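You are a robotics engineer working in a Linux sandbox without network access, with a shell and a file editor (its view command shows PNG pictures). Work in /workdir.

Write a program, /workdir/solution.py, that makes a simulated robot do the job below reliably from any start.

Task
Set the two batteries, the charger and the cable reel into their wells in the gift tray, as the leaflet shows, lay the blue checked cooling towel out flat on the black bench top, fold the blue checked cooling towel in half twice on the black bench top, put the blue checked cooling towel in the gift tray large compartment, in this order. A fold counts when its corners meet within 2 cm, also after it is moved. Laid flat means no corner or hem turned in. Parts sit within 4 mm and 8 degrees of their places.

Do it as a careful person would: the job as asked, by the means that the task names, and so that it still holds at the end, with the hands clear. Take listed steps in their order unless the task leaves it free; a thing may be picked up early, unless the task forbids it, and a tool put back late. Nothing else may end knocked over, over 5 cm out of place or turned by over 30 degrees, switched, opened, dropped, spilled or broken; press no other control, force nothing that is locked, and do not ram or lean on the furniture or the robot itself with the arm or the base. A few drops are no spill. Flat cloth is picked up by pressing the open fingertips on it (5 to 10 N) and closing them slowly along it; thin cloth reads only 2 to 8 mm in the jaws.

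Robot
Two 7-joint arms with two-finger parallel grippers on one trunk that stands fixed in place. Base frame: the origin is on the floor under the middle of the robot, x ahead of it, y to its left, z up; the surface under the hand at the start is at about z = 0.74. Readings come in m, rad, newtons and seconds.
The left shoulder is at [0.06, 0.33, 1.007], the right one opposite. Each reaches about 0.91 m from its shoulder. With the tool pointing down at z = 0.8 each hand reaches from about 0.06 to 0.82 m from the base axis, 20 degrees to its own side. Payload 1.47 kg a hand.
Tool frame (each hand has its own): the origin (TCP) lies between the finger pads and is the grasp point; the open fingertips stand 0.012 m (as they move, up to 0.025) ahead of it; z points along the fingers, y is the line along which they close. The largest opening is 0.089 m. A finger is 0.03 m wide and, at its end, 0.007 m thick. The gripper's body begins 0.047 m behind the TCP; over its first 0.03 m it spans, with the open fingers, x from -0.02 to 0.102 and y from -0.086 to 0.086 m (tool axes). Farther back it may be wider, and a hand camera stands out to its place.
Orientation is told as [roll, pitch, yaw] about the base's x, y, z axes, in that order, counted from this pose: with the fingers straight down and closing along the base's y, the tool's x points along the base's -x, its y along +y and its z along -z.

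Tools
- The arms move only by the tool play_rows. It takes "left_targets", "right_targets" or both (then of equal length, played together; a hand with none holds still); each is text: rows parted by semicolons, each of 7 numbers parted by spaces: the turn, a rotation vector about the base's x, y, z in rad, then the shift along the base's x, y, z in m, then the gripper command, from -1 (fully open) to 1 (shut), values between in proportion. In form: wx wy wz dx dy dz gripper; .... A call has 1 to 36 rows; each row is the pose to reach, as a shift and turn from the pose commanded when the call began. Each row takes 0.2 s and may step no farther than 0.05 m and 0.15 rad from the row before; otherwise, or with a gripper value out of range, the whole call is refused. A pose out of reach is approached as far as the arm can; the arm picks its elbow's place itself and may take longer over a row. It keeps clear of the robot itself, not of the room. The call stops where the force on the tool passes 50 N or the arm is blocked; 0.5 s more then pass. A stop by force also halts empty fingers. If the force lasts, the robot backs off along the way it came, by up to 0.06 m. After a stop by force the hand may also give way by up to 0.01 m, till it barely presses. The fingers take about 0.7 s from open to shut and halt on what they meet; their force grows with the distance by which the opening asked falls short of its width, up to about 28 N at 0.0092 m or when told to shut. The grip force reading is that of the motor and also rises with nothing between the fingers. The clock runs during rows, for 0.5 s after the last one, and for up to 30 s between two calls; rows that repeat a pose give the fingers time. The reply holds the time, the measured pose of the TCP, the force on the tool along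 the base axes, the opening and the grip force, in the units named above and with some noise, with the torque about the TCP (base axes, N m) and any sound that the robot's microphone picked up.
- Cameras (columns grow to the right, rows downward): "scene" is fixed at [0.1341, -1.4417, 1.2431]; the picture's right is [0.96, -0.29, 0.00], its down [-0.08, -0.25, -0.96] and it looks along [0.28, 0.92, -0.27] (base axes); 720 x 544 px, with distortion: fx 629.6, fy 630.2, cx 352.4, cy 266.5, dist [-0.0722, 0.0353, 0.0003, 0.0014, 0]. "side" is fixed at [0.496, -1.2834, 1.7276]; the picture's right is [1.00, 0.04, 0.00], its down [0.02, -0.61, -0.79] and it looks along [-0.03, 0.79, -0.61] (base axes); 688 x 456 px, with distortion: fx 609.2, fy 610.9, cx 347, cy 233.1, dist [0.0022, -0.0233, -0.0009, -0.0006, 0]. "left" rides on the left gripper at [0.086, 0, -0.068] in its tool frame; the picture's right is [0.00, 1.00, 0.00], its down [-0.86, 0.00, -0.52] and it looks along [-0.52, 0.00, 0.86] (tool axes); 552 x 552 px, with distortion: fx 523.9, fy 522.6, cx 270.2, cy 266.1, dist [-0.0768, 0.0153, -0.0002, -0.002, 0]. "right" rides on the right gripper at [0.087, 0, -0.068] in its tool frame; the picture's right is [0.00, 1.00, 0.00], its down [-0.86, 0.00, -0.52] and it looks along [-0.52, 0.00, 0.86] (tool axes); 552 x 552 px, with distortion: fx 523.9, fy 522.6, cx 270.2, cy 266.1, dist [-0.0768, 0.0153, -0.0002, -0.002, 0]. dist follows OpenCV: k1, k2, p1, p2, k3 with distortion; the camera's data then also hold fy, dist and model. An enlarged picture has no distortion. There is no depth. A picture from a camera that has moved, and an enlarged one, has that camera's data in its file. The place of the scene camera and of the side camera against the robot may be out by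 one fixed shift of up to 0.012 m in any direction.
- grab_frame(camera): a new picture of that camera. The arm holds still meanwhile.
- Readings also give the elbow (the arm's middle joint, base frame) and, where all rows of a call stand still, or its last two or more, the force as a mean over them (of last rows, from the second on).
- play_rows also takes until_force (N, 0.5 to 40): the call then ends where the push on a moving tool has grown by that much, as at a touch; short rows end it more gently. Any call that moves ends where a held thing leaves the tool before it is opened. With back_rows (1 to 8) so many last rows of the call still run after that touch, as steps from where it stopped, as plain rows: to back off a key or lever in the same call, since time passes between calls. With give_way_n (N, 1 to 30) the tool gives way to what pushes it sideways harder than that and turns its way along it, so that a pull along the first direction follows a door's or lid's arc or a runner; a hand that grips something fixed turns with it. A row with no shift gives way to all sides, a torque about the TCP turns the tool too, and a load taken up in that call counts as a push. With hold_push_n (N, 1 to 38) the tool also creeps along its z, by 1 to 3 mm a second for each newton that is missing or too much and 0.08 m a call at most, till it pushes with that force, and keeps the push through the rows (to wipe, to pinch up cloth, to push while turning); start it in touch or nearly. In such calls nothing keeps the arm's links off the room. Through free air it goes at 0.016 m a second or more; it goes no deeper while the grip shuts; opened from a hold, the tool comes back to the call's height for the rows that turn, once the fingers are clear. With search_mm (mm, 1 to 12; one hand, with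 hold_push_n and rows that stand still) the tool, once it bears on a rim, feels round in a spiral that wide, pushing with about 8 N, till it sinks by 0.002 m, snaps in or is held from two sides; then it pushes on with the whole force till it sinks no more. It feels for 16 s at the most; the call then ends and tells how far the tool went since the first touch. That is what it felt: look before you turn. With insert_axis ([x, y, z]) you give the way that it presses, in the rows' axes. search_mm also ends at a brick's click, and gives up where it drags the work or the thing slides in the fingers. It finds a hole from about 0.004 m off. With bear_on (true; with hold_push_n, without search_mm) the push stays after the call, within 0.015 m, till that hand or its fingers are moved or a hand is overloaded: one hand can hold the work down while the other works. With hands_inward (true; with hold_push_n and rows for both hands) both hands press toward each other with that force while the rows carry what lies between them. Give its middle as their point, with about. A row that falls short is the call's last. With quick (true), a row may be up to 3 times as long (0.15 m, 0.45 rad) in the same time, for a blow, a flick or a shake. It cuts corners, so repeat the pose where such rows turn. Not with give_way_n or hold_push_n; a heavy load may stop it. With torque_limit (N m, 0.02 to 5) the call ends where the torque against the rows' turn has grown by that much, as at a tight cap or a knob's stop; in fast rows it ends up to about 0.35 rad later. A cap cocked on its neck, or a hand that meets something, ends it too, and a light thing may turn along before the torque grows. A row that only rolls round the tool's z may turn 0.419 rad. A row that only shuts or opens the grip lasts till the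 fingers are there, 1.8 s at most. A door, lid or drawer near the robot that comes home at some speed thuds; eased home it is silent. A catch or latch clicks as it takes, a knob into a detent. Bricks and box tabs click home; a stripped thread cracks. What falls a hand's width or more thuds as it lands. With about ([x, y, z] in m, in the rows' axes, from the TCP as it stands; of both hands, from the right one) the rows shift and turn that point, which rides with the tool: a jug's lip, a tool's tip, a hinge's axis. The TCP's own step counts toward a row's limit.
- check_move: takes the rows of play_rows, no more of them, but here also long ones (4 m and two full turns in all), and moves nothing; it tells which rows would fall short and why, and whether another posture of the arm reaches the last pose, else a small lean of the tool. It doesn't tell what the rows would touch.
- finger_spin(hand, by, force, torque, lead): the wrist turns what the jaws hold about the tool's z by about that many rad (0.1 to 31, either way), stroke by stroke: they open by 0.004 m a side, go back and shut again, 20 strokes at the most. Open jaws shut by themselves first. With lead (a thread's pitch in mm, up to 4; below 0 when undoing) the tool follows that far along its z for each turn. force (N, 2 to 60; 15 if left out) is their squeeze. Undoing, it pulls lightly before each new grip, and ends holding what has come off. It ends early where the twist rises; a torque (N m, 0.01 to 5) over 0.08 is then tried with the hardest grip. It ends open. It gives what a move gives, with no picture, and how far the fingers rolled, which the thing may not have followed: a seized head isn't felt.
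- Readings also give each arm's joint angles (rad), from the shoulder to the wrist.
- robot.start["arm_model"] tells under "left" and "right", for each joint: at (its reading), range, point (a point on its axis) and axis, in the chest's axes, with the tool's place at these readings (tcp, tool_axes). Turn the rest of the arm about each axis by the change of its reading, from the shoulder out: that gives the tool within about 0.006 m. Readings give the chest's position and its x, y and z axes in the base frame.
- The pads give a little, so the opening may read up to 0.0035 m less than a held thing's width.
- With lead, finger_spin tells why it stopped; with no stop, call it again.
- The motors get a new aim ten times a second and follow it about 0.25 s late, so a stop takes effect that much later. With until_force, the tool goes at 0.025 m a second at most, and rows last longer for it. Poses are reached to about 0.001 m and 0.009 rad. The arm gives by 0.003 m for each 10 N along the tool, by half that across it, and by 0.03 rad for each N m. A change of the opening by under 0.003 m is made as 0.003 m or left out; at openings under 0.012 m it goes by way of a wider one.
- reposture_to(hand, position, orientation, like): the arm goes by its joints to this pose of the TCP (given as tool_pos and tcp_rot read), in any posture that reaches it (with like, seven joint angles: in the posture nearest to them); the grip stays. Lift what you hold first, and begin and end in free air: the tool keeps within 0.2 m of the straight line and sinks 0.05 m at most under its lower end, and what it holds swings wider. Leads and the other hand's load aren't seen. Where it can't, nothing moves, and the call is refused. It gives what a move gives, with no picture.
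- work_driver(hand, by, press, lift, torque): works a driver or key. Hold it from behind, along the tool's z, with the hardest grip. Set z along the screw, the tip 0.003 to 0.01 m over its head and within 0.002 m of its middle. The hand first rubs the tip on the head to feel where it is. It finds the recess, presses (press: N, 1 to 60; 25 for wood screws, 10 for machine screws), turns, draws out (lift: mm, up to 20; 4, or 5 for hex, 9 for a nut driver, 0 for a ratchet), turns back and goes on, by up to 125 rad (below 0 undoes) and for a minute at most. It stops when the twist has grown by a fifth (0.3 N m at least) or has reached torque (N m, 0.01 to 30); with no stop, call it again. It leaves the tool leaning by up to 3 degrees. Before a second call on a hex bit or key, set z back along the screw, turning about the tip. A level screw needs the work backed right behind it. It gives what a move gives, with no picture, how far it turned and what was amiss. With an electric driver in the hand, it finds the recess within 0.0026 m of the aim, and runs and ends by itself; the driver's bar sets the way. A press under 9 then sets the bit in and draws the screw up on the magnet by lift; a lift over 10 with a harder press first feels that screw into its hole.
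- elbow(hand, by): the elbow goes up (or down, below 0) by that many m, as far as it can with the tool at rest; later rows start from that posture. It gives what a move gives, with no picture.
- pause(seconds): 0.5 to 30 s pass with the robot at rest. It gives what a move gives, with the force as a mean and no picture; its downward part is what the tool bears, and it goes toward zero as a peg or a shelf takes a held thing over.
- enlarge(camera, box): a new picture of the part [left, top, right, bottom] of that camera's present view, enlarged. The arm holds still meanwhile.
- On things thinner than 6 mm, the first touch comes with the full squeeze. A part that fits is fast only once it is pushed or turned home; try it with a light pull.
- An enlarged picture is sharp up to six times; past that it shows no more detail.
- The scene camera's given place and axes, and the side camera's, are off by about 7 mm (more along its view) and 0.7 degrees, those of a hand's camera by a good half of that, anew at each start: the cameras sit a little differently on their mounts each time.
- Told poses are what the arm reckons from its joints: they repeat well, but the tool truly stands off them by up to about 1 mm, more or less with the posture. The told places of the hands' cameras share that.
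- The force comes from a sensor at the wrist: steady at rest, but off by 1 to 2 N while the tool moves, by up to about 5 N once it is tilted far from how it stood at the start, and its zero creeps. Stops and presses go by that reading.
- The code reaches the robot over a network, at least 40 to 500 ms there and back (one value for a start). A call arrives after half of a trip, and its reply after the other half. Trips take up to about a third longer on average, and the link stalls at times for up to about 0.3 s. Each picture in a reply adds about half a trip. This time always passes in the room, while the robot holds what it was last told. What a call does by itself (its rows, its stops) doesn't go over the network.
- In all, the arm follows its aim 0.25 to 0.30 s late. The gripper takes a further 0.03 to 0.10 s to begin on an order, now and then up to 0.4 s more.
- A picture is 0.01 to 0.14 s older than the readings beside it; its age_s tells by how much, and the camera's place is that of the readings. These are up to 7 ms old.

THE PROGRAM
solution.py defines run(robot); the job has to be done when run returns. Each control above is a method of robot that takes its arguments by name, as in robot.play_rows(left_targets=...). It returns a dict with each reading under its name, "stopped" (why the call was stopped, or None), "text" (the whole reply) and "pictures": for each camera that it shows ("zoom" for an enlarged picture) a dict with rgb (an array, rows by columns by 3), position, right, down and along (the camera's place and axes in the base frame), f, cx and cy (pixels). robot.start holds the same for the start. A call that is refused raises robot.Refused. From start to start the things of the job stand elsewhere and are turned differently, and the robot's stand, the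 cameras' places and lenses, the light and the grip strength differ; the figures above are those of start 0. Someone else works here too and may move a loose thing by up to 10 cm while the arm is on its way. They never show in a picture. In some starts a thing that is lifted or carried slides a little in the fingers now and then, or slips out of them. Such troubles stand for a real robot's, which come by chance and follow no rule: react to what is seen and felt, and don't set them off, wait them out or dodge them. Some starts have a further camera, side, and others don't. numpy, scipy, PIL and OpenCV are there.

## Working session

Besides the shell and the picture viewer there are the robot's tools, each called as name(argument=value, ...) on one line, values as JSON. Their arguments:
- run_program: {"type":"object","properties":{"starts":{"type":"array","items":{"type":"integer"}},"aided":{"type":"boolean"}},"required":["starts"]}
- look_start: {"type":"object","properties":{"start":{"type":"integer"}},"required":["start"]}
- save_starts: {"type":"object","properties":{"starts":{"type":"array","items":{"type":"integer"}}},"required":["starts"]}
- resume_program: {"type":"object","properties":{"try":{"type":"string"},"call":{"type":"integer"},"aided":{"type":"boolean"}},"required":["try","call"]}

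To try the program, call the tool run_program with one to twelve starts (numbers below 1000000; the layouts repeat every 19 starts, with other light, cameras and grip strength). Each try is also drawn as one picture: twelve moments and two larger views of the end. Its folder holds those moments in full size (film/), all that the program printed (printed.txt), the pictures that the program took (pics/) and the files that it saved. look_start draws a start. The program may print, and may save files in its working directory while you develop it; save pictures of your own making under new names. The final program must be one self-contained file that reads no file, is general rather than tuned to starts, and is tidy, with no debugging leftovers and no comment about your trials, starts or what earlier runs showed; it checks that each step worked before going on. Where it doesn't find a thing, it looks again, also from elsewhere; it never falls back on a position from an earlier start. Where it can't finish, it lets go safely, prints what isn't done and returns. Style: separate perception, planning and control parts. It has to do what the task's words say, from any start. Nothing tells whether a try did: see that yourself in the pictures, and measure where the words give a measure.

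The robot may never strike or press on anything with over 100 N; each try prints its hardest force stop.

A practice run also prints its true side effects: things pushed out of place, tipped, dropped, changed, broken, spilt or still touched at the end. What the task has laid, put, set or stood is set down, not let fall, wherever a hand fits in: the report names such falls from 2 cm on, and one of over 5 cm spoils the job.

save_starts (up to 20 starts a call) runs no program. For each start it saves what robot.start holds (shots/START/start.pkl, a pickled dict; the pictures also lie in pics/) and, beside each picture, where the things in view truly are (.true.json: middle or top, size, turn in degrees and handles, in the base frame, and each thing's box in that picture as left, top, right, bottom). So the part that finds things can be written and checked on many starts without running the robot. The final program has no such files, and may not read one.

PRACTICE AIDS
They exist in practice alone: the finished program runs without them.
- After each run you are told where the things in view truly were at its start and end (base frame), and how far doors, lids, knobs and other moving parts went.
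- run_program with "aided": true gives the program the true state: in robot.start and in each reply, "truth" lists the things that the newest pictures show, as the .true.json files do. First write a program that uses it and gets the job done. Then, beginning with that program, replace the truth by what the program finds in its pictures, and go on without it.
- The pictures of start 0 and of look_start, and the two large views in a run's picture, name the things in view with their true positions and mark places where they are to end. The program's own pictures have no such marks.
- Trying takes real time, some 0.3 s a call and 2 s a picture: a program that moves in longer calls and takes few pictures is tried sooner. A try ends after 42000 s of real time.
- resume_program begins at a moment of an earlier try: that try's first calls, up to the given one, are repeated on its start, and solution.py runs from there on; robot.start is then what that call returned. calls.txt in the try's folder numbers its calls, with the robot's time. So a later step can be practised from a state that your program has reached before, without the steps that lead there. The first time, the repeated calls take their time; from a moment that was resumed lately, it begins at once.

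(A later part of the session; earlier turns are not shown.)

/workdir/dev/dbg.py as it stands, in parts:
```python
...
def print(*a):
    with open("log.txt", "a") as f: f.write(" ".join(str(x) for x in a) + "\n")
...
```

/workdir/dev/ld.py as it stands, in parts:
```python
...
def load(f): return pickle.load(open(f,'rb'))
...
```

View /workdir/v/a.jpg

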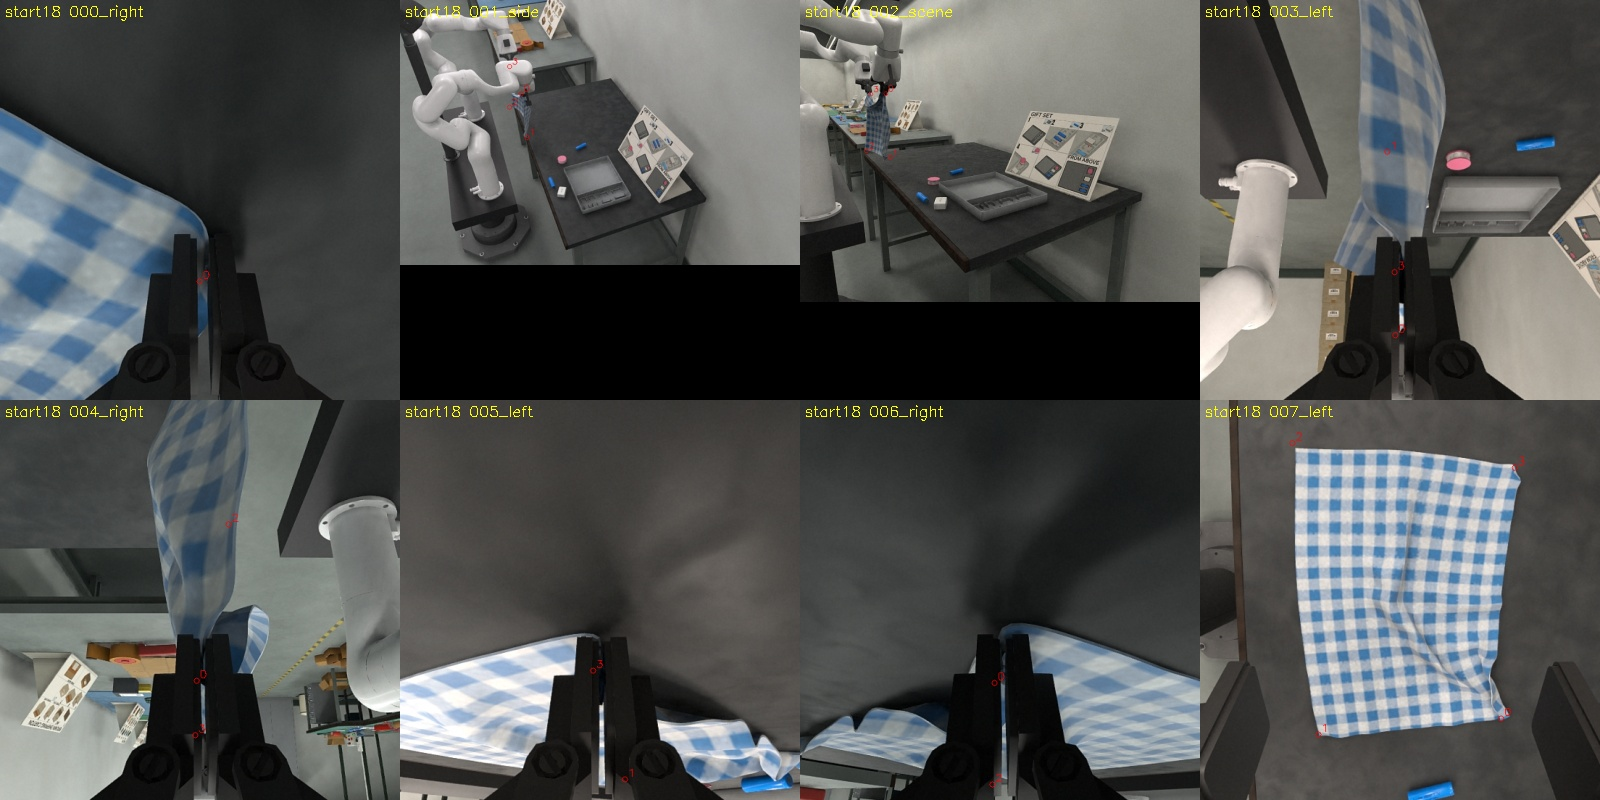

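```bash
cd /workdir; ls; ls dev runs; cat dev/a_head.py dev/c_ctl.py dev/dbg.py dev/mk.sh
```

```text
__pycache__
dev
pics
runs
shots
solution.py
start0
v
dev:
a_head.py
base0.py
c_ctl.py
dbg.py
e1.py
ld.py
mk.sh
mont.py

runs:
002_start0
003_start0
004_start0
005_start1
005_start10
005_start12
005_start14
005_start2
005_start3
005_start4
005_start5
005_start6
005_start7
005_start8
005_start9
006_start16
006_start18
007_start16
007_start18
008_start18
009_start18
010_start18
import itertools
import math
from dataclasses import dataclass, replace

import cv2
import numpy as np
from scipy import ndimage
from scipy.optimize import least_squares
from scipy.spatial.transform import Rotation

HANDS = ("left", "right")
FULL_OPENING = 0.089
TOOL_DOWN = np.diag([-1.0, 1.0, -1.0])
SHOULDER = {"left": np.array([0.06, 0.33]), "right": np.array([0.06, -0.33])}
UP = np.array([0.0, 0.0, 1.0])


def unit(v):
    v = np.asarray(v, float)
    return v / max(np.linalg.norm(v), 1e-12)


def heading(angle):
    return np.array([math.cos(angle), math.sin(angle)])


def angle_of(v):
    return math.atan2(v[1], v[0])


def wrap(angle, around=0.0, period=2 * math.pi):
    """The equivalent of an angle that lies nearest to `around`."""
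    return around + (angle - around + period / 2) % period - period / 2


def left_of(v):
    return np.array([-v[1], v[0]])


def at_height(xy, z):
    return np.array([xy[0], xy[1], z])


@dataclass
class Pose:
    """A hand's state: TCP, turn about the vertical (not wrapped), lean and jaw opening.

    `lean` points the way the wrist is tipped away from the TCP; its length is the angle."""
    p: np.ndarray
    yaw: float
    lean: np.ndarray = (0.0, 0.0)
    opening: float = FULL_OPENING

    def __post_init__(self):
        self.p = np.array(self.p, float)
        self.lean = np.array(self.lean, float)

    @property
    def axes(self):
        tip = Rotation.from_rotvec([-self.lean[1], self.lean[0], 0.0])
        return (tip * Rotation.from_rotvec([0.0, 0.0, self.yaw])).as_matrix() @ TOOL_DOWN

    @staticmethod
    def from_axes(p, axes, near_yaw, opening):
        back = -axes[:, 2]
        lean = unit(back[:2]) * math.acos(np.clip(back[2], -1, 1))
        upright = Rotation.from_rotvec([lean[1], -lean[0], 0.0]).as_matrix() @ axes
        return Pose(p, wrap(angle_of(-upright[:2, 0]), near_yaw), lean, opening)

    def but(self, **changes):
        return replace(self, **changes)

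    def shifted(self, shift):
        return replace(self, p=self.p + shift)

    def at_z(self, z):
        return replace(self, p=at_height(self.p, z))

    def toward(self, other, share):
        def mix(a, b):
            return a + (b - a) * share
        return Pose(mix(self.p, other.p), mix(self.yaw, other.yaw), mix(self.lean, other.lean),
                    mix(self.opening, other.opening))

    def turn_to(self, other):
        return abs(other.yaw - self.yaw) + np.linalg.norm(other.lean - self.lean)


def arm_stretch(hand, pose):
    """How far the wrist joint has to be from the shoulder for this pose."""
    along = pose.axes[:, 2]
    d = pose.p - 0.247 * along - at_height(SHOULDER[hand], 1.007)
    return math.hypot(d @ along, np.linalg.norm(np.cross(d, along)) - 0.076)


def within_reach(hand, pose, limit=0.625):
    """The pose, leant toward the shoulder as far as is needed to reach it."""
    home = unit(SHOULDER[hand] - pose.p[:2])
    for extra in np.arange(0.0, 1.1, 0.02):
        leant = pose.but(lean=pose.lean + extra * home)
        if arm_stretch(hand, leant) <= limit:
            break
    return leant

class Arms:
    """Moves the hands through poses and keeps the newest readings."""

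    def __init__(self, robot):
        self.robot = robot
        self.reading = robot.start
        self.pose = {}
        for hand in HANDS:
            self.pose[hand] = Pose(np.zeros(3), 0.0, opening=robot.start[hand + "_opening"])
        self._take(robot.start)

    def _take(self, reply):
        self.reading = reply
        for hand, old in self.pose.items():
            axes = Rotation.from_euler("xyz", reply[hand + "_tcp_rot"]).as_matrix() @ TOOL_DOWN
            self.pose[hand] = Pose.from_axes(reply[hand + "_tool_pos"], axes, old.yaw, old.opening)

    def opening(self, hand):
        return self.reading[hand + "_opening"]

    def force(self, hand):
        return np.array(self.reading.get(hand + "_mean force", self.reading[hand + "_force"]))

    def _rows(self, hand, poses):
        start = self.pose[hand]
        rows = []
        for pose in poses:
            turn = Rotation.from_matrix(pose.axes @ start.axes.T).as_rotvec()
            grip = np.clip(1 - 2 * pose.opening / FULL_OPENING, -1, 1)
            rows.append(" ".join("%.5f" % v for v in (*turn, *(pose.p - start.p), grip)))
        return "; ".join(rows)

    def _sample(self, paths, step, turn, jaw):
        """Cuts the hands' waypoint lists into rows of equal number."""
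        rows = {hand: [] for hand in paths}
        last = {hand: self.pose[hand] for hand in paths}
        for goals in zip(*paths.values()):
            goals = dict(zip(paths, goals))
            count = max(max(np.linalg.norm(goals[h].p - last[h].p) / step,
                            last[h].turn_to(goals[h]) / turn,
                            abs(goals[h].opening - last[h].opening) / jaw) for h in paths)
            count = max(1, math.ceil(count - 1e-6))
            for hand in paths:
                rows[hand] += [last[hand].toward(goals[hand], (k + 1) / count) for k in range(count)]
            last = goals
        return rows

    def move(self, paths, step=0.04, turn=0.14, jaw=0.03, settle=0, **options):
        """Takes each hand through its waypoints. Returns why it stopped early, or None."""
        paths = {h: [p] if isinstance(p, Pose) else list(p) for h, p in paths.items()}
        rows = self._sample(paths, step, turn, jaw)
        for hand in rows:
            rows[hand] += [rows[hand][-1]] * settle
        while any(rows.values()):
            count = min(36, len(next(iter(rows.values()))))
            while count > 1 and any(self.pose[h].turn_to(p) > 3.0 for h in rows for p in rows[h][:count]):
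                count -= 1
            reply = self.robot.play_rows(
                **{h + "_targets": self._rows(h, rows[h][:count]) for h in rows}, **options)
            for hand in rows:
                old, new = self.pose[hand], rows[hand][count - 1]
                self.pose[hand] = old.but(yaw=(old.yaw + new.yaw) / 2, opening=new.opening)
                rows[hand] = rows[hand][count:]
            self._take(reply)
            if reply["stopped"]:
                return reply["stopped"]
        return None

    def pause(self, seconds):
        self._take(self.robot.pause(seconds=seconds))

import time, pickle
T0 = time.time()
def print(*a):
    with open("log.txt", "a") as f: f.write(" ".join(str(x) for x in a) + "\n")
CAM_AT = np.array([0.0865, 0, -0.068]); CAM_TILT = 0.544
def view_pose(target, dist, yaw, tilt=CAM_TILT, opening=FULL_OPENING):
    pose = Pose(np.zeros(3), yaw, heading(yaw) * tilt, opening)
    R = pose.axes; along = R @ np.array([-0.5177, 0, 0.8556])
    return pose.but(p=np.array(target) - dist * along - R @ CAM_AT)
class X(Arms):
    n = 0
    def __init__(s, robot):
        Arms.__init__(s, robot)
        for h, sg in (('left', 1), ('right', -1)):
            j7 = robot.start[h + '_joint angles'][6]
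            s.pose[h].yaw = wrap(s.pose[h].yaw, sg * (math.pi - 0.3 + j7))
            if s.opening(h) < 0.012 and robot.start[h + '_grip_force'] > 10: s.pose[h].opening = 0.
    def move(s, paths, **k):
        paths = {h: [within_reach(h, q) for q in ([p] if isinstance(p, Pose) else p)] for h, p in paths.items()} if 'hold_push_n' not in k else paths
        r = Arms.move(s, paths, **k)
        for h, p in paths.items():
            g = p if isinstance(p, Pose) else p[-1]
            if not r and (np.linalg.norm(g.p - s.pose[h].p) > 0.006 or g.turn_to(s.pose[h]) > 0.04): print('SHORT', h, g, s.pose[h], s.reading['text'][-300:])
        if r and 'changed by as much' not in r: print('STOP', r)
        return r
    def snap(s, cam, tag=''):
        r = s.robot.grab_frame(camera=cam)
        pic = dict(r['pictures'][cam]); pic['truth'] = r.get('truth'); pic['pose'] = {h: vars(p) for h, p in s.pose.items()}
        pickle.dump(pic, open('snap_%03d_%s%s.pkl' % (s.n, cam, tag), 'wb')); s.n += 1
        t = [t for t in r.get('truth', []) if 'towel' in t['name']]
        if t:
            s.tw = t[0]; s.cs = np.array(t[0]['own_corners'])
            print('  snap', s.n - 1, cam, tag, *[str(v).replace(' ','') if k in ('own_corners', 'lies_open', 'top_z') else (k, v) for k, v in t[0].items() if k not in ('name', 'centre', 'corners')])
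        return pic
    def rd(s, tag=''):
        r = s.reading
        print(tag, 't', r['clock'], 'real %.0f' % (time.time() - T0), *[str((h[0], r[h + '_tool_pos'], round(s.pose[h].yaw, 2), r[h + '_force'], r[h + '_opening'])).replace(' ','') for h in HANDS])
    def pinch(s, spots, opening=0.035, force=7, n=6):
        s.move({h: Pose(at_height(p, 0.80), y, opening=opening) for h, (p, y) in spots.items()})
        s.move({h: s.pose[h].at_z(0.769) for h in spots})
        s.move({h: s.pose[h] for h in spots}, settle=1, hold_push_n=force)
        s.rd('touch')
        s.move({h: s.pose[h].but(opening=0.) for h in spots}, jaw=opening / n, settle=1, hold_push_n=force)
        s.rd('pinched')
#!/bin/bash
cd /workdir/dev; cat a_head.py c_ctl.py dbg.py $1 > ../solution.py; python3 -m py_compile ../solution.py
```

```bash
cd /workdir; cat dev/ld.py dev/mont.py; cat dev/e1.py; cat shots/0/pics/000_scene.true.json | head -c 3500; ls shots/0/pics
```

```text
import pickle, glob, numpy as np, cv2, sys
sys.path.insert(0,'/workdir/dev')
from mont import mont
def load(f): return pickle.load(open(f,'rb'))
def proj(pic, P):
    d = np.asarray(P,float) - pic['position']
    z = d @ pic['along']; x = d @ pic['right'] / z; y = d @ pic['down'] / z
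    k1, k2, p1, p2, k3 = pic.get('dist', np.zeros(5))
    r2 = x * x + y * y; k = 1 + k1 * r2 + k2 * r2 ** 2 + k3 * r2 ** 3
    xd = x * k + 2 * p1 * x * y + p2 * (r2 + 2 * x * x); yd = y * k + p1 * (r2 + 2 * y * y) + 2 * p2 * x * y
    return np.stack([pic['cx'] + pic['f'] * xd, pic['cy'] + pic.get('fy', pic['f']) * yd],-1)
def tw(pic):
    t=[t for t in pic.get('truth') or [] if 'towel' in t['name']]
    return t[0] if t else None
def ortho(pic, c, half=0.25, res=0.001, z=0.741):
    n=int(2*half/res); g=(np.arange(n)-n/2+0.5)*res
    X,Y=np.meshgrid(c[0]-g,c[1]-g,indexing='ij')
    uv=proj(pic,np.stack([X,Y,np.full_like(X,z)],-1)).astype(np.float32)
    return cv2.remap(pic['rgb'][...,::-1],uv[...,0],uv[...,1],cv2.INTER_CUBIC)
def marked(pic):
    im=np.ascontiguousarray(pic['rgb'][...,::-1]).copy(); t=tw(pic)
    if t:
        for i,q in enumerate(proj(pic,t['own_corners'])):
            q=tuple(int(np.clip(v,-1e4,1e4)) for v in q); cv2.circle(im,q,4,(0,0,255),1); cv2.putText(im,str(i),(q[0]+4,q[1]-4),0,0.5,(0,0,255),1)
    return im
if __name__=='__main__':
    fs=[f for a in sys.argv[3:] for f in sorted(glob.glob(a))]
    mont('/workdir/v/a.jpg',[marked(load(f)) for f in fs],int(sys.argv[1]),int(sys.argv[2]),labels=[f.split('/')[-2][4:]+' '+f.split('/')[-1][5:-4] for f in fs])
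import sys,cv2,numpy as np,os
def mont(out, files, cols=3, size=None, rot=False, labels=None):
    ims=[]
    for i,f in enumerate(files):
        im=cv2.imread(f) if isinstance(f,str) else f
        if im.ndim==2: im=cv2.cvtColor(im,cv2.COLOR_GRAY2BGR)
        if rot: im=cv2.rotate(im,cv2.ROTATE_180)
        if size: im=cv2.resize(im,(size,int(size*im.shape[0]/im.shape[1])),interpolation=cv2.INTER_AREA if size<im.shape[1] else cv2.INTER_CUBIC)
        im=np.ascontiguousarray(im).copy()
        lab = labels[i] if labels else (os.path.basename(f)[:-4] if isinstance(f,str) else str(i))
        cv2.putText(im,str(lab),(4,16),0,0.5,(0,255,255),1)
        ims.append(im)
    H=max(i.shape[0] for i in ims);W=max(i.shape[1] for i in ims)
    ims=[cv2.copyMakeBorder(i,0,H-i.shape[0],0,W-i.shape[1],0) for i in ims]
    while len(ims)%cols: ims.append(np.zeros_like(ims[0]))
    cv2.imwrite(out,np.vstack([np.hstack(ims[i:i+cols]) for i in range(0,len(ims),cols)]))
if __name__=='__main__':
    mont(sys.argv[1],sys.argv[4:],int(sys.argv[2]),int(sys.argv[3]) or None)
def run(robot):
    a = X(robot)
    bx, by = 0.67, -0.17
    cs = np.array([[0.462,-0.146,0.741],[0.658,-0.235,0.76],[0.454,-0.001,0.744],[0.652,0.175,0.746]])
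    a.move({'right': a.pose['right'].but(opening=0.04)})
    a.move({'right': a.pose['right'].at_z(0.9)})
    i0 = unit([0.95, 0.2])
    sp = {'right': (cs[0][:2] + i0 * 0.012, wrap(angle_of(i0) + math.pi / 2, -4.0, math.pi))}
    a.move({h: Pose(at_height(p, 0.86), y) for h, (p, y) in sp.items()})
    a.pinch(sp, opening=0.045, n=10)
    a.snap('right')
    yc = by + 0.26; d = 0.33
    a.move({h: a.pose[h].at_z(0.9) for h in HANDS}); a.rd('lift')
    if min(a.opening(h) for h in HANDS) < 0.0003: return
    def both(x, z, d, fwd=0, out=0.6, dy=0): return {'left': Pose([x, yc + d / 2, z], 4.71 - dy, (fwd, out), 0), 'right': Pose([x, yc - d / 2, z], -4.71 + dy, (fwd, -out), 0)}
    a.move(both(bx - 0.34, 1.1, d), step=0.03); a.rd('up')
    for k in range(8):
        d += 0.01
        r = a.move(both(bx - 0.34, 1.1, d), settle=2); a.rd('stretch %.3f' % d)
        if abs(a.force('left')[1] - a.force('right')[1]) > 2: break
    d -= 0.008
    a.snap('side'); a.snap('scene'); a.snap('left'); a.snap('right')
    ps = [both(bx - 0.34, 1.05, d), both(bx - 0.26, 1.02, d), both(bx - 0.13, 0.86, d, 0.2, 0.5, 0.3), both(bx + 0.01, 0.772, d, 0.35, 0.35, 0.7)]
    a.move({h: [p[h] for p in ps] for h in HANDS}, step=0.03); a.rd('laid')
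    a.snap('left'); a.snap('right')
    a.move({h: a.pose[h].but(opening=0.025) for h in HANDS}, jaw=0.015)
    a.move({h: [a.pose[h].shifted([0.025, 0.025 * s, 0.01]), a.pose[h].shifted([0.025, 0.025 * s, 0.12])] for h, s in (('left', 1), ('right', -1))})
    a.move({'left': view_pose([bx - 0.14, yc, 0.74], 0.5, math.pi * 1.5, 0.4), 'right': Pose([0.4, -0.35, 1.0], -4.7)})
    a.snap('left')
{"time_s": 0.0, "things": [{"name": "gift battery", "centre": [0.278, 0.015, 0.749], "size": [0.018, 0.065, 0.018], "yaw": 154.0, "tilt": 0, "foot_top_z": [0.74, 0.758], "box": [228, 299, 244, 315]}, {"name": "gift battery", "centre": [0.258, -0.27, 0.749], "size": [0.018, 0.065, 0.018], "yaw": -28.0, "tilt": 0, "foot_top_z": [0.74, 0.758], "box": [234, 343, 254, 364]}, {"name": "charger", "centre": [0.265, -0.406, 0.751], "size": [0.052, 0.036, 0.022], "yaw": -78.0, "tilt": 0, "foot_top_z": [0.74, 0.762], "box": [244, 369, 272, 394]}, {"name": "cable reel", "centre": [0.434, -0.031, 0.749], "size": [0.046, 0.046, 0.018], "yaw": -34.0, "tilt": 0, "foot_top_z": [0.74, 0.758], "box": [294, 299, 314, 313]}, {"name": "blue checked cooling towel", "centre": [0.558, 0.331, 0.759], "corners": [[0.464, 0.298, 0.747], [0.678, 0.257, 0.755], [0.694, 0.401, 0.741], [0.484, 0.41, 0.747]], "top_z": 0.809, "own_corners": [[0.511, 0.412, 0.741], [0.466, 0.367, 0.741], [0.682, 0.285, 0.746], [0.694, 0.401, 0.741]], "lies_open": 0.3, "box": [281, 245, 368, 272]}, {"name": "black bench top", "top": [0.57, 0.03, 0.74], "size": [1.18, 0.7], "yaw": 90.0}, {"name": "gift tray large compartment", "top": [0.46, -0.241, 0.744], "size": [0.196, 0.244], "yaw": -90.0}, {"name": "gift tray", "centre": [0.46, -0.29, 0.755], "size": [0.3, 0.25, 0.03], "yaw": -90.0, "tilt": 0, "foot_top_z": [0.74, 0.77], "box": [271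, 306, 430, 388]}, {"name": "leaflet", "centre": [0.734, -0.309, 0.873], "size": [0.42, 0.193, 0.265], "yaw": -87.0, "tilt": 0, "foot_top_z": [0.74, 1.005], "box": [390, 197, 571, 386]}]}000_left.json
000_left.png
000_left.true.json
000_right.json
000_right.png
000_right.true.json
000_scene.json
000_scene.png
000_scene.true.json
000_side.json
000_side.png
000_side.true.json
```

```bash
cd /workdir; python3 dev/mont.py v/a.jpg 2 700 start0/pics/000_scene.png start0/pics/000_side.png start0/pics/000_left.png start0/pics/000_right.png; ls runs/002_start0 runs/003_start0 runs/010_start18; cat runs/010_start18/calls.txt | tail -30
```

```text
runs/002_start0:
calls.txt
film
film.png
pics
printed.txt
snap_000_right.pkl
snap_001_left.pkl
snap_002_right.pkl
snap_003_right.pkl
snap_004_right.pkl
snap_005_right.pkl
snap_006_right.pkl
snap_007_right.pkl
solution.py

runs/003_start0:
calls.txt
film
film.png
pics
printed.txt
snap_000_rightz.pkl
snap_001_rightz.pkl
snap_002_rightz.pkl
snap_003_rightz.pkl
snap_004_rightz.pkl
snap_005_rightz.pkl
snap_006_right.pkl
snap_007_rightz.pkl
snap_008_rightz.pkl
snap_009_rightz.pkl
snap_010_right.pkl
snap_011_rightz.pkl
snap_012_rightz.pkl
snap_013_right.pkl
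snap_014_rightz.pkl
snap_015_right.pkl
snap_016_rightz.pkl
snap_017_right.pkl
snap_018_rightz.pkl
solution.py

runs/010_start18:
calls.txt
film
film.png
log.txt
pics
printed.txt
snap_000_right.pkl
snap_001_side.pkl
snap_002_scene.pkl
snap_003_left.pkl
snap_004_right.pkl
snap_005_left.pkl
snap_006_right.pkl
snap_007_left.pkl
solution.py
16 51.9 s grab_frame
17 55.3 s play_rows
18 56.8 s play_rows
19 58.4 s play_rows
20 60.0 s play_rows
21 61.6 s play_rows
22 62.0 s grab_frame
23 66.2 s play_rows
24 67.9 s play_rows
25 69.5 s play_rows
26 72.5 s play_rows
27 74.4 s play_rows
28 75.7 s play_rows
29 77.1 s play_rows
30 85.3 s play_rows
31 85.8 s grab_frame
32 88.0 s play_rows
33 92.3 s play_rows
34 93.9 s play_rows
35 94.4 s grab_frame
36 95.0 s grab_frame
37 95.7 s grab_frame
38 96.4 s grab_frame
39 101.3 s play_rows
40 101.8 s grab_frame
41 102.5 s grab_frame
42 104.6 s play_rows
43 107.1 s play_rows
44 110.5 s play_rows
45 111.0 s grab_frame
```

View /workdir/v/a.jpg

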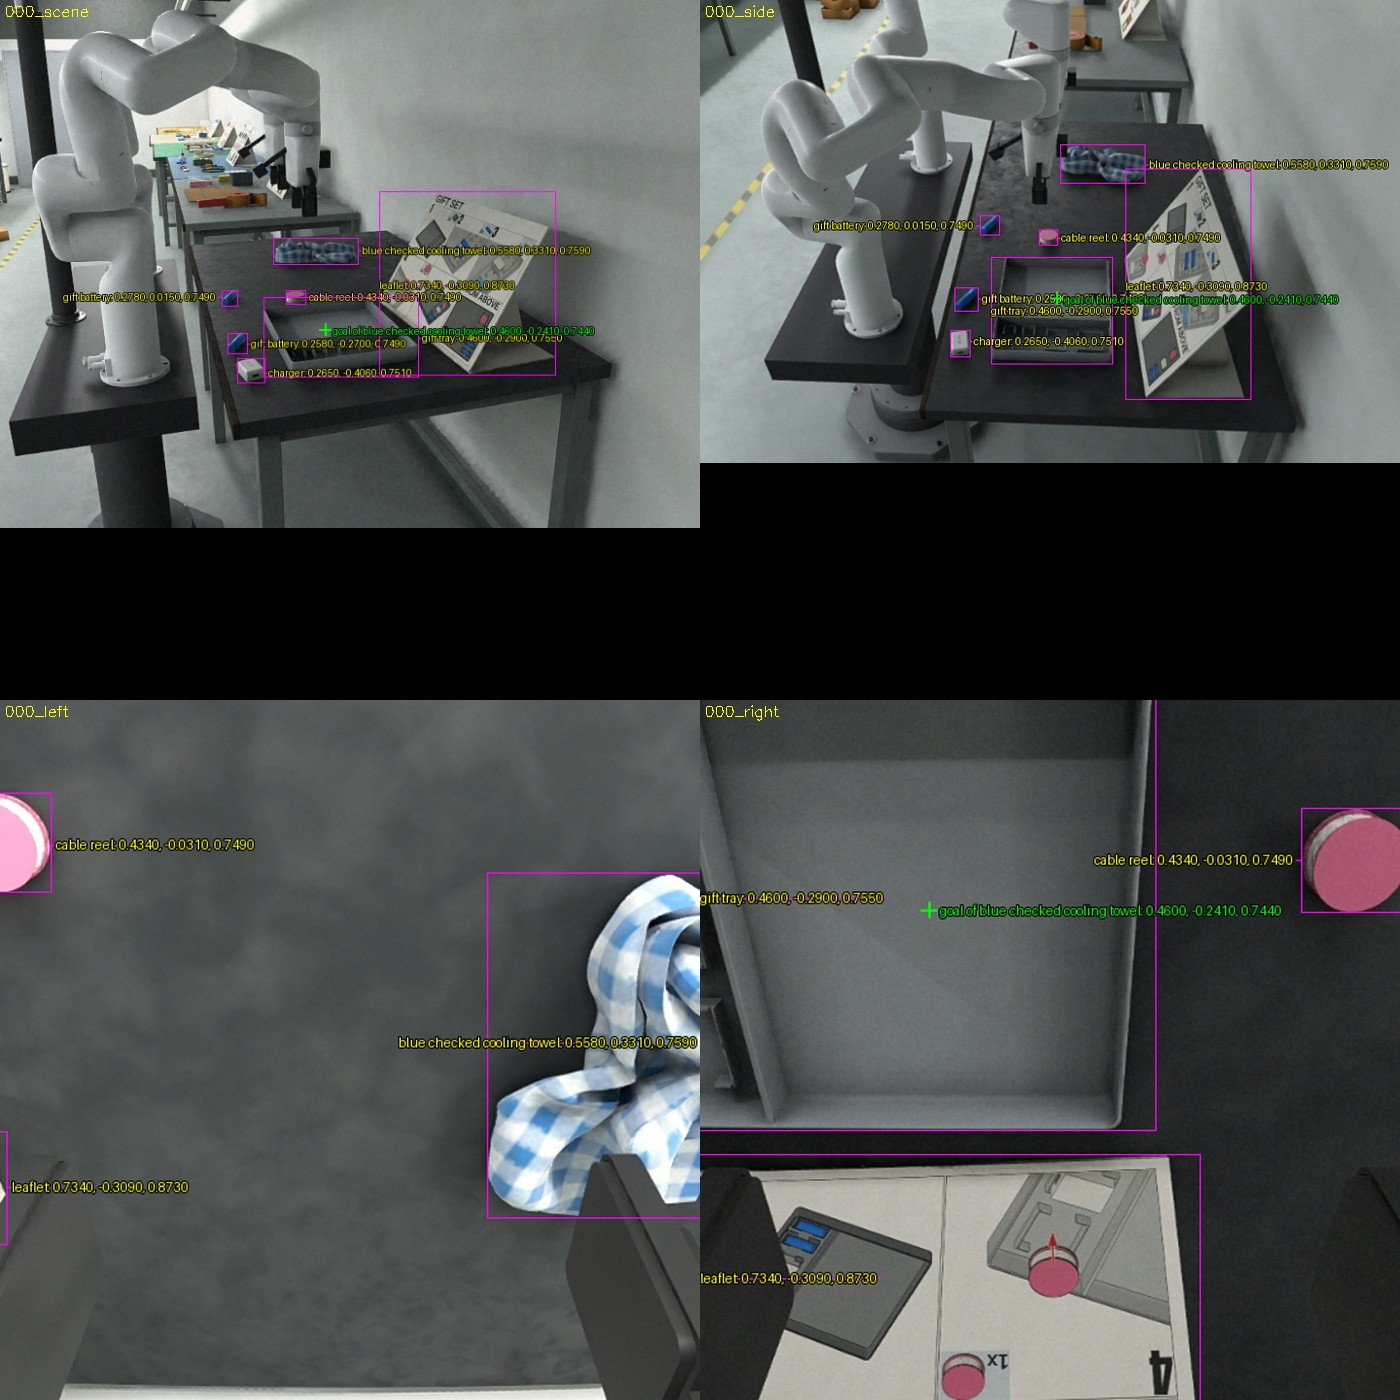

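```bash
cd /workdir; cat runs/010_start18/log.txt | cut -c1-260; python3 dev/ld.py 3 500 'runs/010*/snap_00[1567]*'
```

```text
touch t 77.1 real 217 ('l',[0.6502,0.1752,0.7846],3.14,[-0.5,-0.1,0.1],0.0022) ('r',[0.4741,-0.1427,0.7653],-4.51,[-0.6,-0.5,3.4],0.0454)
pinched t 85.3 real 249 ('l',[0.6502,0.1751,0.7846],3.14,[-0.8,-0.6,0.1],0.0022) ('r',[0.4765,-0.1424,0.7666],-4.51,[2.0,1.1,6.5],0.0036)
  snap 0 right  0.781 [[0.474,-0.138,0.741],[0.622,-0.224,0.749],[0.454,-0.001,0.744],[0.649,0.176,0.759]] 0.51
lift t 88.0 real 260 ('l',[0.6502,0.175,0.9005],3.14,[-0.3,-1.1,0.3],0.0022) ('r',[0.4741,-0.1422,0.8966],-4.51,[0.8,1.3,-0.4],0.0014)
up t 92.3 real 275 ('l',[0.3294,0.2552,1.1005],4.71,[-0.4,0.3,-0.2],0.0022) ('r',[0.329,-0.0755,1.0992],-4.71,[-1.4,2.8,-0.7],0.0014)
stretch 0.340 t 93.9 real 280 ('l',[0.3302,0.26,1.0992],4.71,[-0.4,0.0,-0.3],0.0022) ('r',[0.3305,-0.08,1.0999],-4.71,[-1.6,2.7,-0.5],0.0014)
  snap 1 side  1.091 [[0.33,-0.061,1.081],[0.314,-0.104,0.829],[0.284,0.257,0.798],[0.33,0.244,1.079]] 0.21
  snap 2 scene  1.091 [[0.33,-0.061,1.081],[0.321,-0.104,0.829],[0.288,0.256,0.797],[0.33,0.244,1.079]] 0.2
  snap 3 left  1.091 [[0.33,-0.061,1.081],[0.319,-0.104,0.829],[0.285,0.255,0.797],[0.33,0.244,1.079]] 0.21
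  snap 4 right  1.091 [[0.33,-0.061,1.081],[0.318,-0.104,0.829],[0.285,0.255,0.798],[0.33,0.244,1.079]] 0.21
laid t 101.3 real 308 ('l',[0.6803,0.2558,0.7717],4.01,[-0.3,0.3,-0.2],0.0022) ('r',[0.68,-0.0762,0.7725],-4.01,[-1.9,1.8,0.6],0.0022)
  snap 5 left  0.767 [[0.671,-0.063,0.752],[0.42,-0.112,0.741],[0.398,0.282,0.743],[0.672,0.247,0.75]] 0.87
  snap 6 right  0.767 [[0.671,-0.063,0.752],[0.42,-0.112,0.741],[0.398,0.282,0.743],[0.672,0.247,0.75]] 0.87
  snap 7 left  0.769 [[0.673,-0.08,0.755],[0.421,-0.112,0.741],[0.398,0.281,0.744],[0.678,0.252,0.748]] 0.88
```

View /workdir/v/a.jpg

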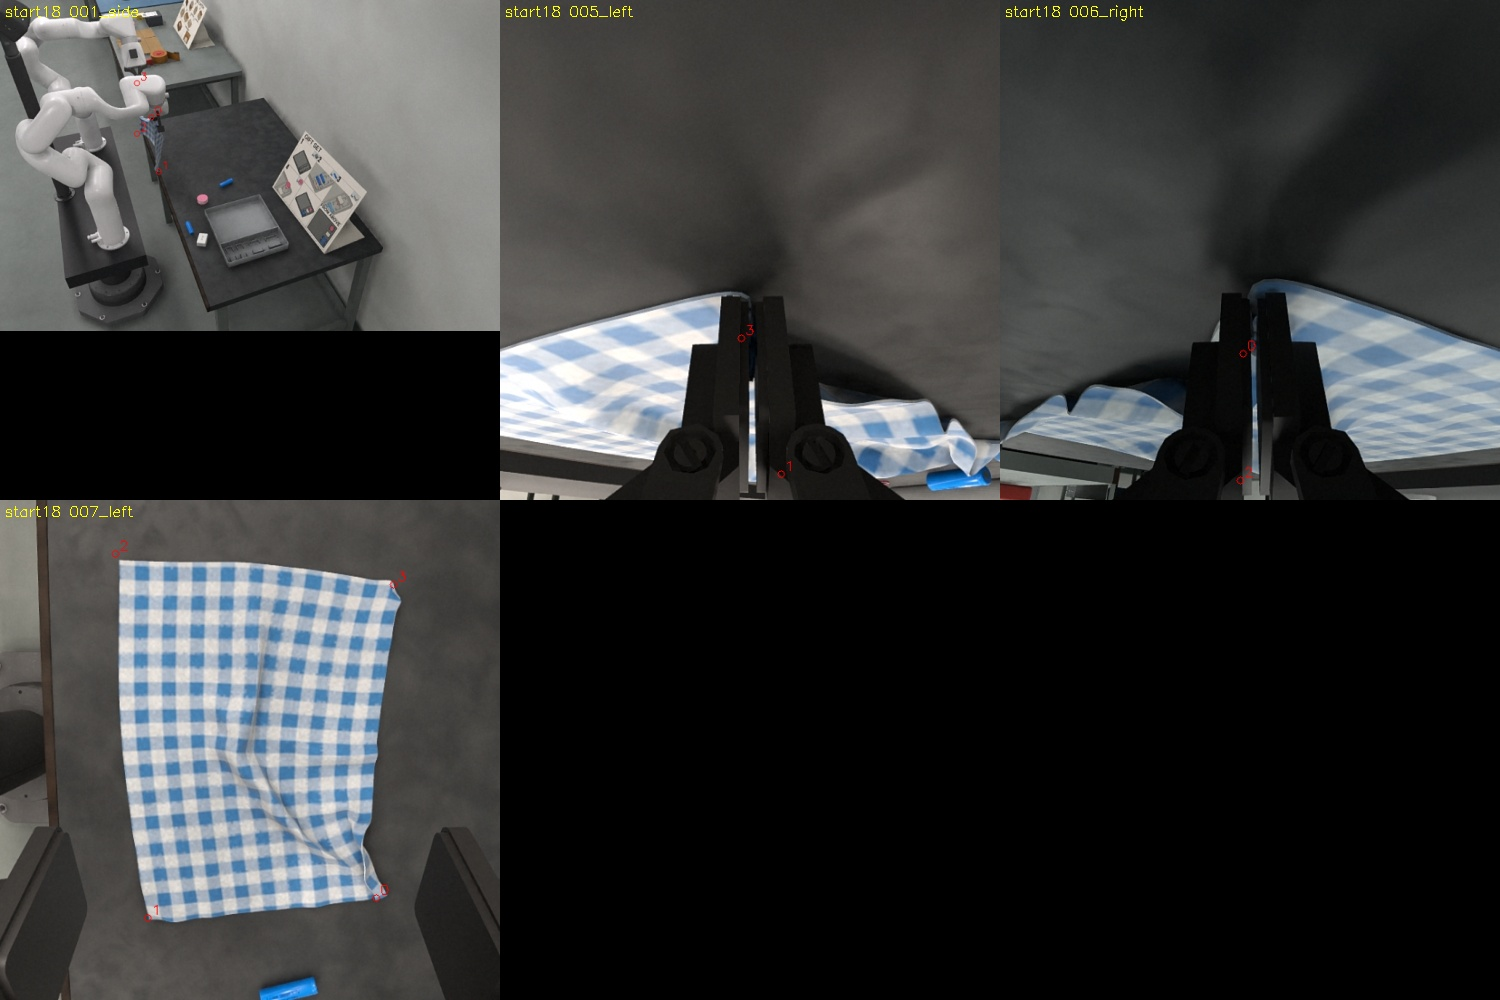

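```bash
cd /workdir; cat > dev/lay.py <<'E'
import json,glob,numpy as np
for s in range(19):
    T={}
    for f in glob.glob(f'shots/{s}/pics/*.true.json'):
        for t in json.load(open(f))['things']: T.setdefault(t['name']+(str(t['centre']) if 'battery' in t['name'] else ''),t)
    b=T['black bench top']; l=T['leaflet']; w=T['blue checked cooling towel']
    print(s,'bench',b['top'][:2],b['yaw'],'leaf rel',np.round(np.array(l['centre'][:2])-b['top'][:2],3),l['yaw'],'towel',w['centre'][:2],[ (k[:7],t['centre'][:2]) for k,t in T.items() if k[:6] in('gift b','charge','cable ')])
E
python3 dev/lay.py | sed "s/gift ba/B/g;s/charger/C/;s/cable r/R/;s/'//g;s/, /,/g"
```

```text
0 bench [0.57,0.03] 90.0 leaf rel [ 0.164 -0.339] -87.0 towel [0.558,0.331] [(B,[0.278,0.015]),(B,[0.258,-0.27]),(C,[0.265,-0.406]),(R,[0.434,-0.031])]Traceback (most recent call last):
  File "/workdir/dev/lay.py", line 6, in <module>
    b=T['black bench top']; l=T['leaflet']; w=T['blue checked cooling towel']
                              ~^^^^^^^^^^^
KeyError: 'leaflet'
```

```bash
cd /workdir; sed -i "s/l=T\['leaflet'\]/l=T.get('leaflet',dict(centre=[0,0],yaw=0))/" dev/lay.py; python3 dev/lay.py | sed "s/gift ba/B/g;s/charger/C/;s/cable r/R/;s/'//g;s/, /,/g"
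```

```text
0 bench [0.57,0.03] 90.0 leaf rel [ 0.164 -0.339] -87.0 towel [0.558,0.331] [(B,[0.278,0.015]),(B,[0.258,-0.27]),(C,[0.265,-0.406]),(R,[0.434,-0.031])]
1 bench [0.72,-0.02] 90.0 leaf rel [-0.72  0.02] 0 towel [0.574,0.339] [(B,[0.539,-0.101]),(B,[0.404,-0.262]),(C,[0.418,-0.407]),(R,[0.51,0.066])]
2 bench [0.72,-0.02] 90.0 leaf rel [-0.72  0.02] 0 towel [0.65,0.381] [(B,[0.488,0.038]),(B,[0.417,-0.225]),(C,[0.423,-0.382]),(R,[0.576,-0.104])]
3 bench [0.62,0.13] 90.0 leaf rel [ 0.229 -0.257] -93.0 towel [0.591,0.446] [(B,[0.286,-0.175]),(B,[0.322,-0.037]),(C,[0.314,-0.354]),(R,[0.31,0.077])]
4 bench [0.62,0.08] 90.0 leaf rel [ 0.175 -0.321] -78.0 towel [0.573,0.427] [(B,[0.376,0.132]),(B,[0.321,-0.077]),(C,[0.429,-0.449]),(R,[0.43,-0.004])]
5 bench [0.62,0.13] 90.0 leaf rel [-0.62 -0.13] 0 towel [0.567,0.47] [(B,[0.317,-0.113]),(B,[0.326,-0.209]),(C,[0.404,-0.402]),(R,[0.35,0.033])]
6 bench [0.62,0.13] 90.0 leaf rel [ 0.15  -0.274] -93.0 towel [0.56,0.485] [(B,[0.492,0.223]),(B,[0.323,-0.044]),(C,[0.321,-0.263]),(R,[0.473,0.092])]
7 bench [0.57,0.03] 90.0 leaf rel [ 0.21  -0.271] -100.0 towel [0.419,0.325] [(B,[0.409,0.118]),(B,[0.265,-0.27]),(C,[0.384,-0.498]),(R,[0.284,-0.079])]
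8 bench [0.67,-0.02] 90.0 leaf rel [-0.67  0.02] 0 towel [0.635,0.386] [(B,[0.387,-0.179]),(B,[0.445,0.004]),(C,[0.369,-0.394]),(R,[0.524,-0.04])]
9 bench [0.57,0.13] 90.0 leaf rel [ 0.176 -0.17 ] -86.0 towel [0.494,0.434] [(B,[0.348,0.13]),(B,[0.258,-0.061]),(C,[0.29,-0.245]),(R,[0.391,0.022])]
10 bench [0.62,0.08] 90.0 leaf rel [-0.62 -0.08] 0 towel [0.589,0.377] [(B,[0.28,-0.245]),(B,[0.399,-0.455]),(C,[0.341,-0.277]),(R,[0.408,0.089])]
11 bench [0.67,0.03] 90.0 leaf rel [-0.67 -0.03] 0 towel [0.617,0.351] [(B,[0.49,-0.01]),(B,[0.355,-0.306]),(C,[0.358,-0.419]),(R,[0.409,0.049])]
12 bench [0.67,0.03] 90.0 leaf rel [ 0.161 -0.223] -83.0 towel [0.627,0.29] [(B,[0.34,-0.268]),(B,[0.418,-0.079]),(C,[0.367,-0.394]),(R,[0.383,0.064])]
13 bench [0.62,0.08] 90.0 leaf rel [ 0.157 -0.277] -87.0 towel [0.49,0.427] [(B,[0.45,0.07]),(B,[0.34,0.155]),(C,[0.344,-0.428]),(R,[0.528,0.108])]
14 bench [0.67,0.08] 90.0 leaf rel [-0.67 -0.08] 0 towel [0.56,0.375] [(B,[0.526,0.14]),(B,[0.4,0.003]),(C,[0.355,-0.36]),(R,[0.369,-0.113])]
15 bench [0.62,0.08] 90.0 leaf rel [-0.62 -0.08] 0 towel [0.605,0.443] [(B,[0.343,0.1]),(B,[0.302,-0.038]),(C,[0.329,-0.371]),(R,[0.456,-0.001])]
16 bench [0.57,-0.02] 90.0 leaf rel [ 0.177 -0.305] -80.0 towel [0.467,0.299] [(B,[0.253,-0.196]),(B,[0.277,-0.292]),(C,[0.273,-0.466]),(R,[0.269,-0.061])]
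17 bench [0.57,0.08] 90.0 leaf rel [ 0.174 -0.263] -95.0 towel [0.506,0.395] [(B,[0.255,-0.439]),(B,[0.367,-0.009]),(C,[0.275,-0.299]),(R,[0.272,-0.08])]
18 bench [0.67,-0.17] 90.0 leaf rel [-0.67  0.17] 0 towel [0.544,0.193] [(B,[0.581,-0.198]),(B,[0.354,-0.401]),(C,[0.384,-0.48]),(R,[0.451,-0.26])]
```

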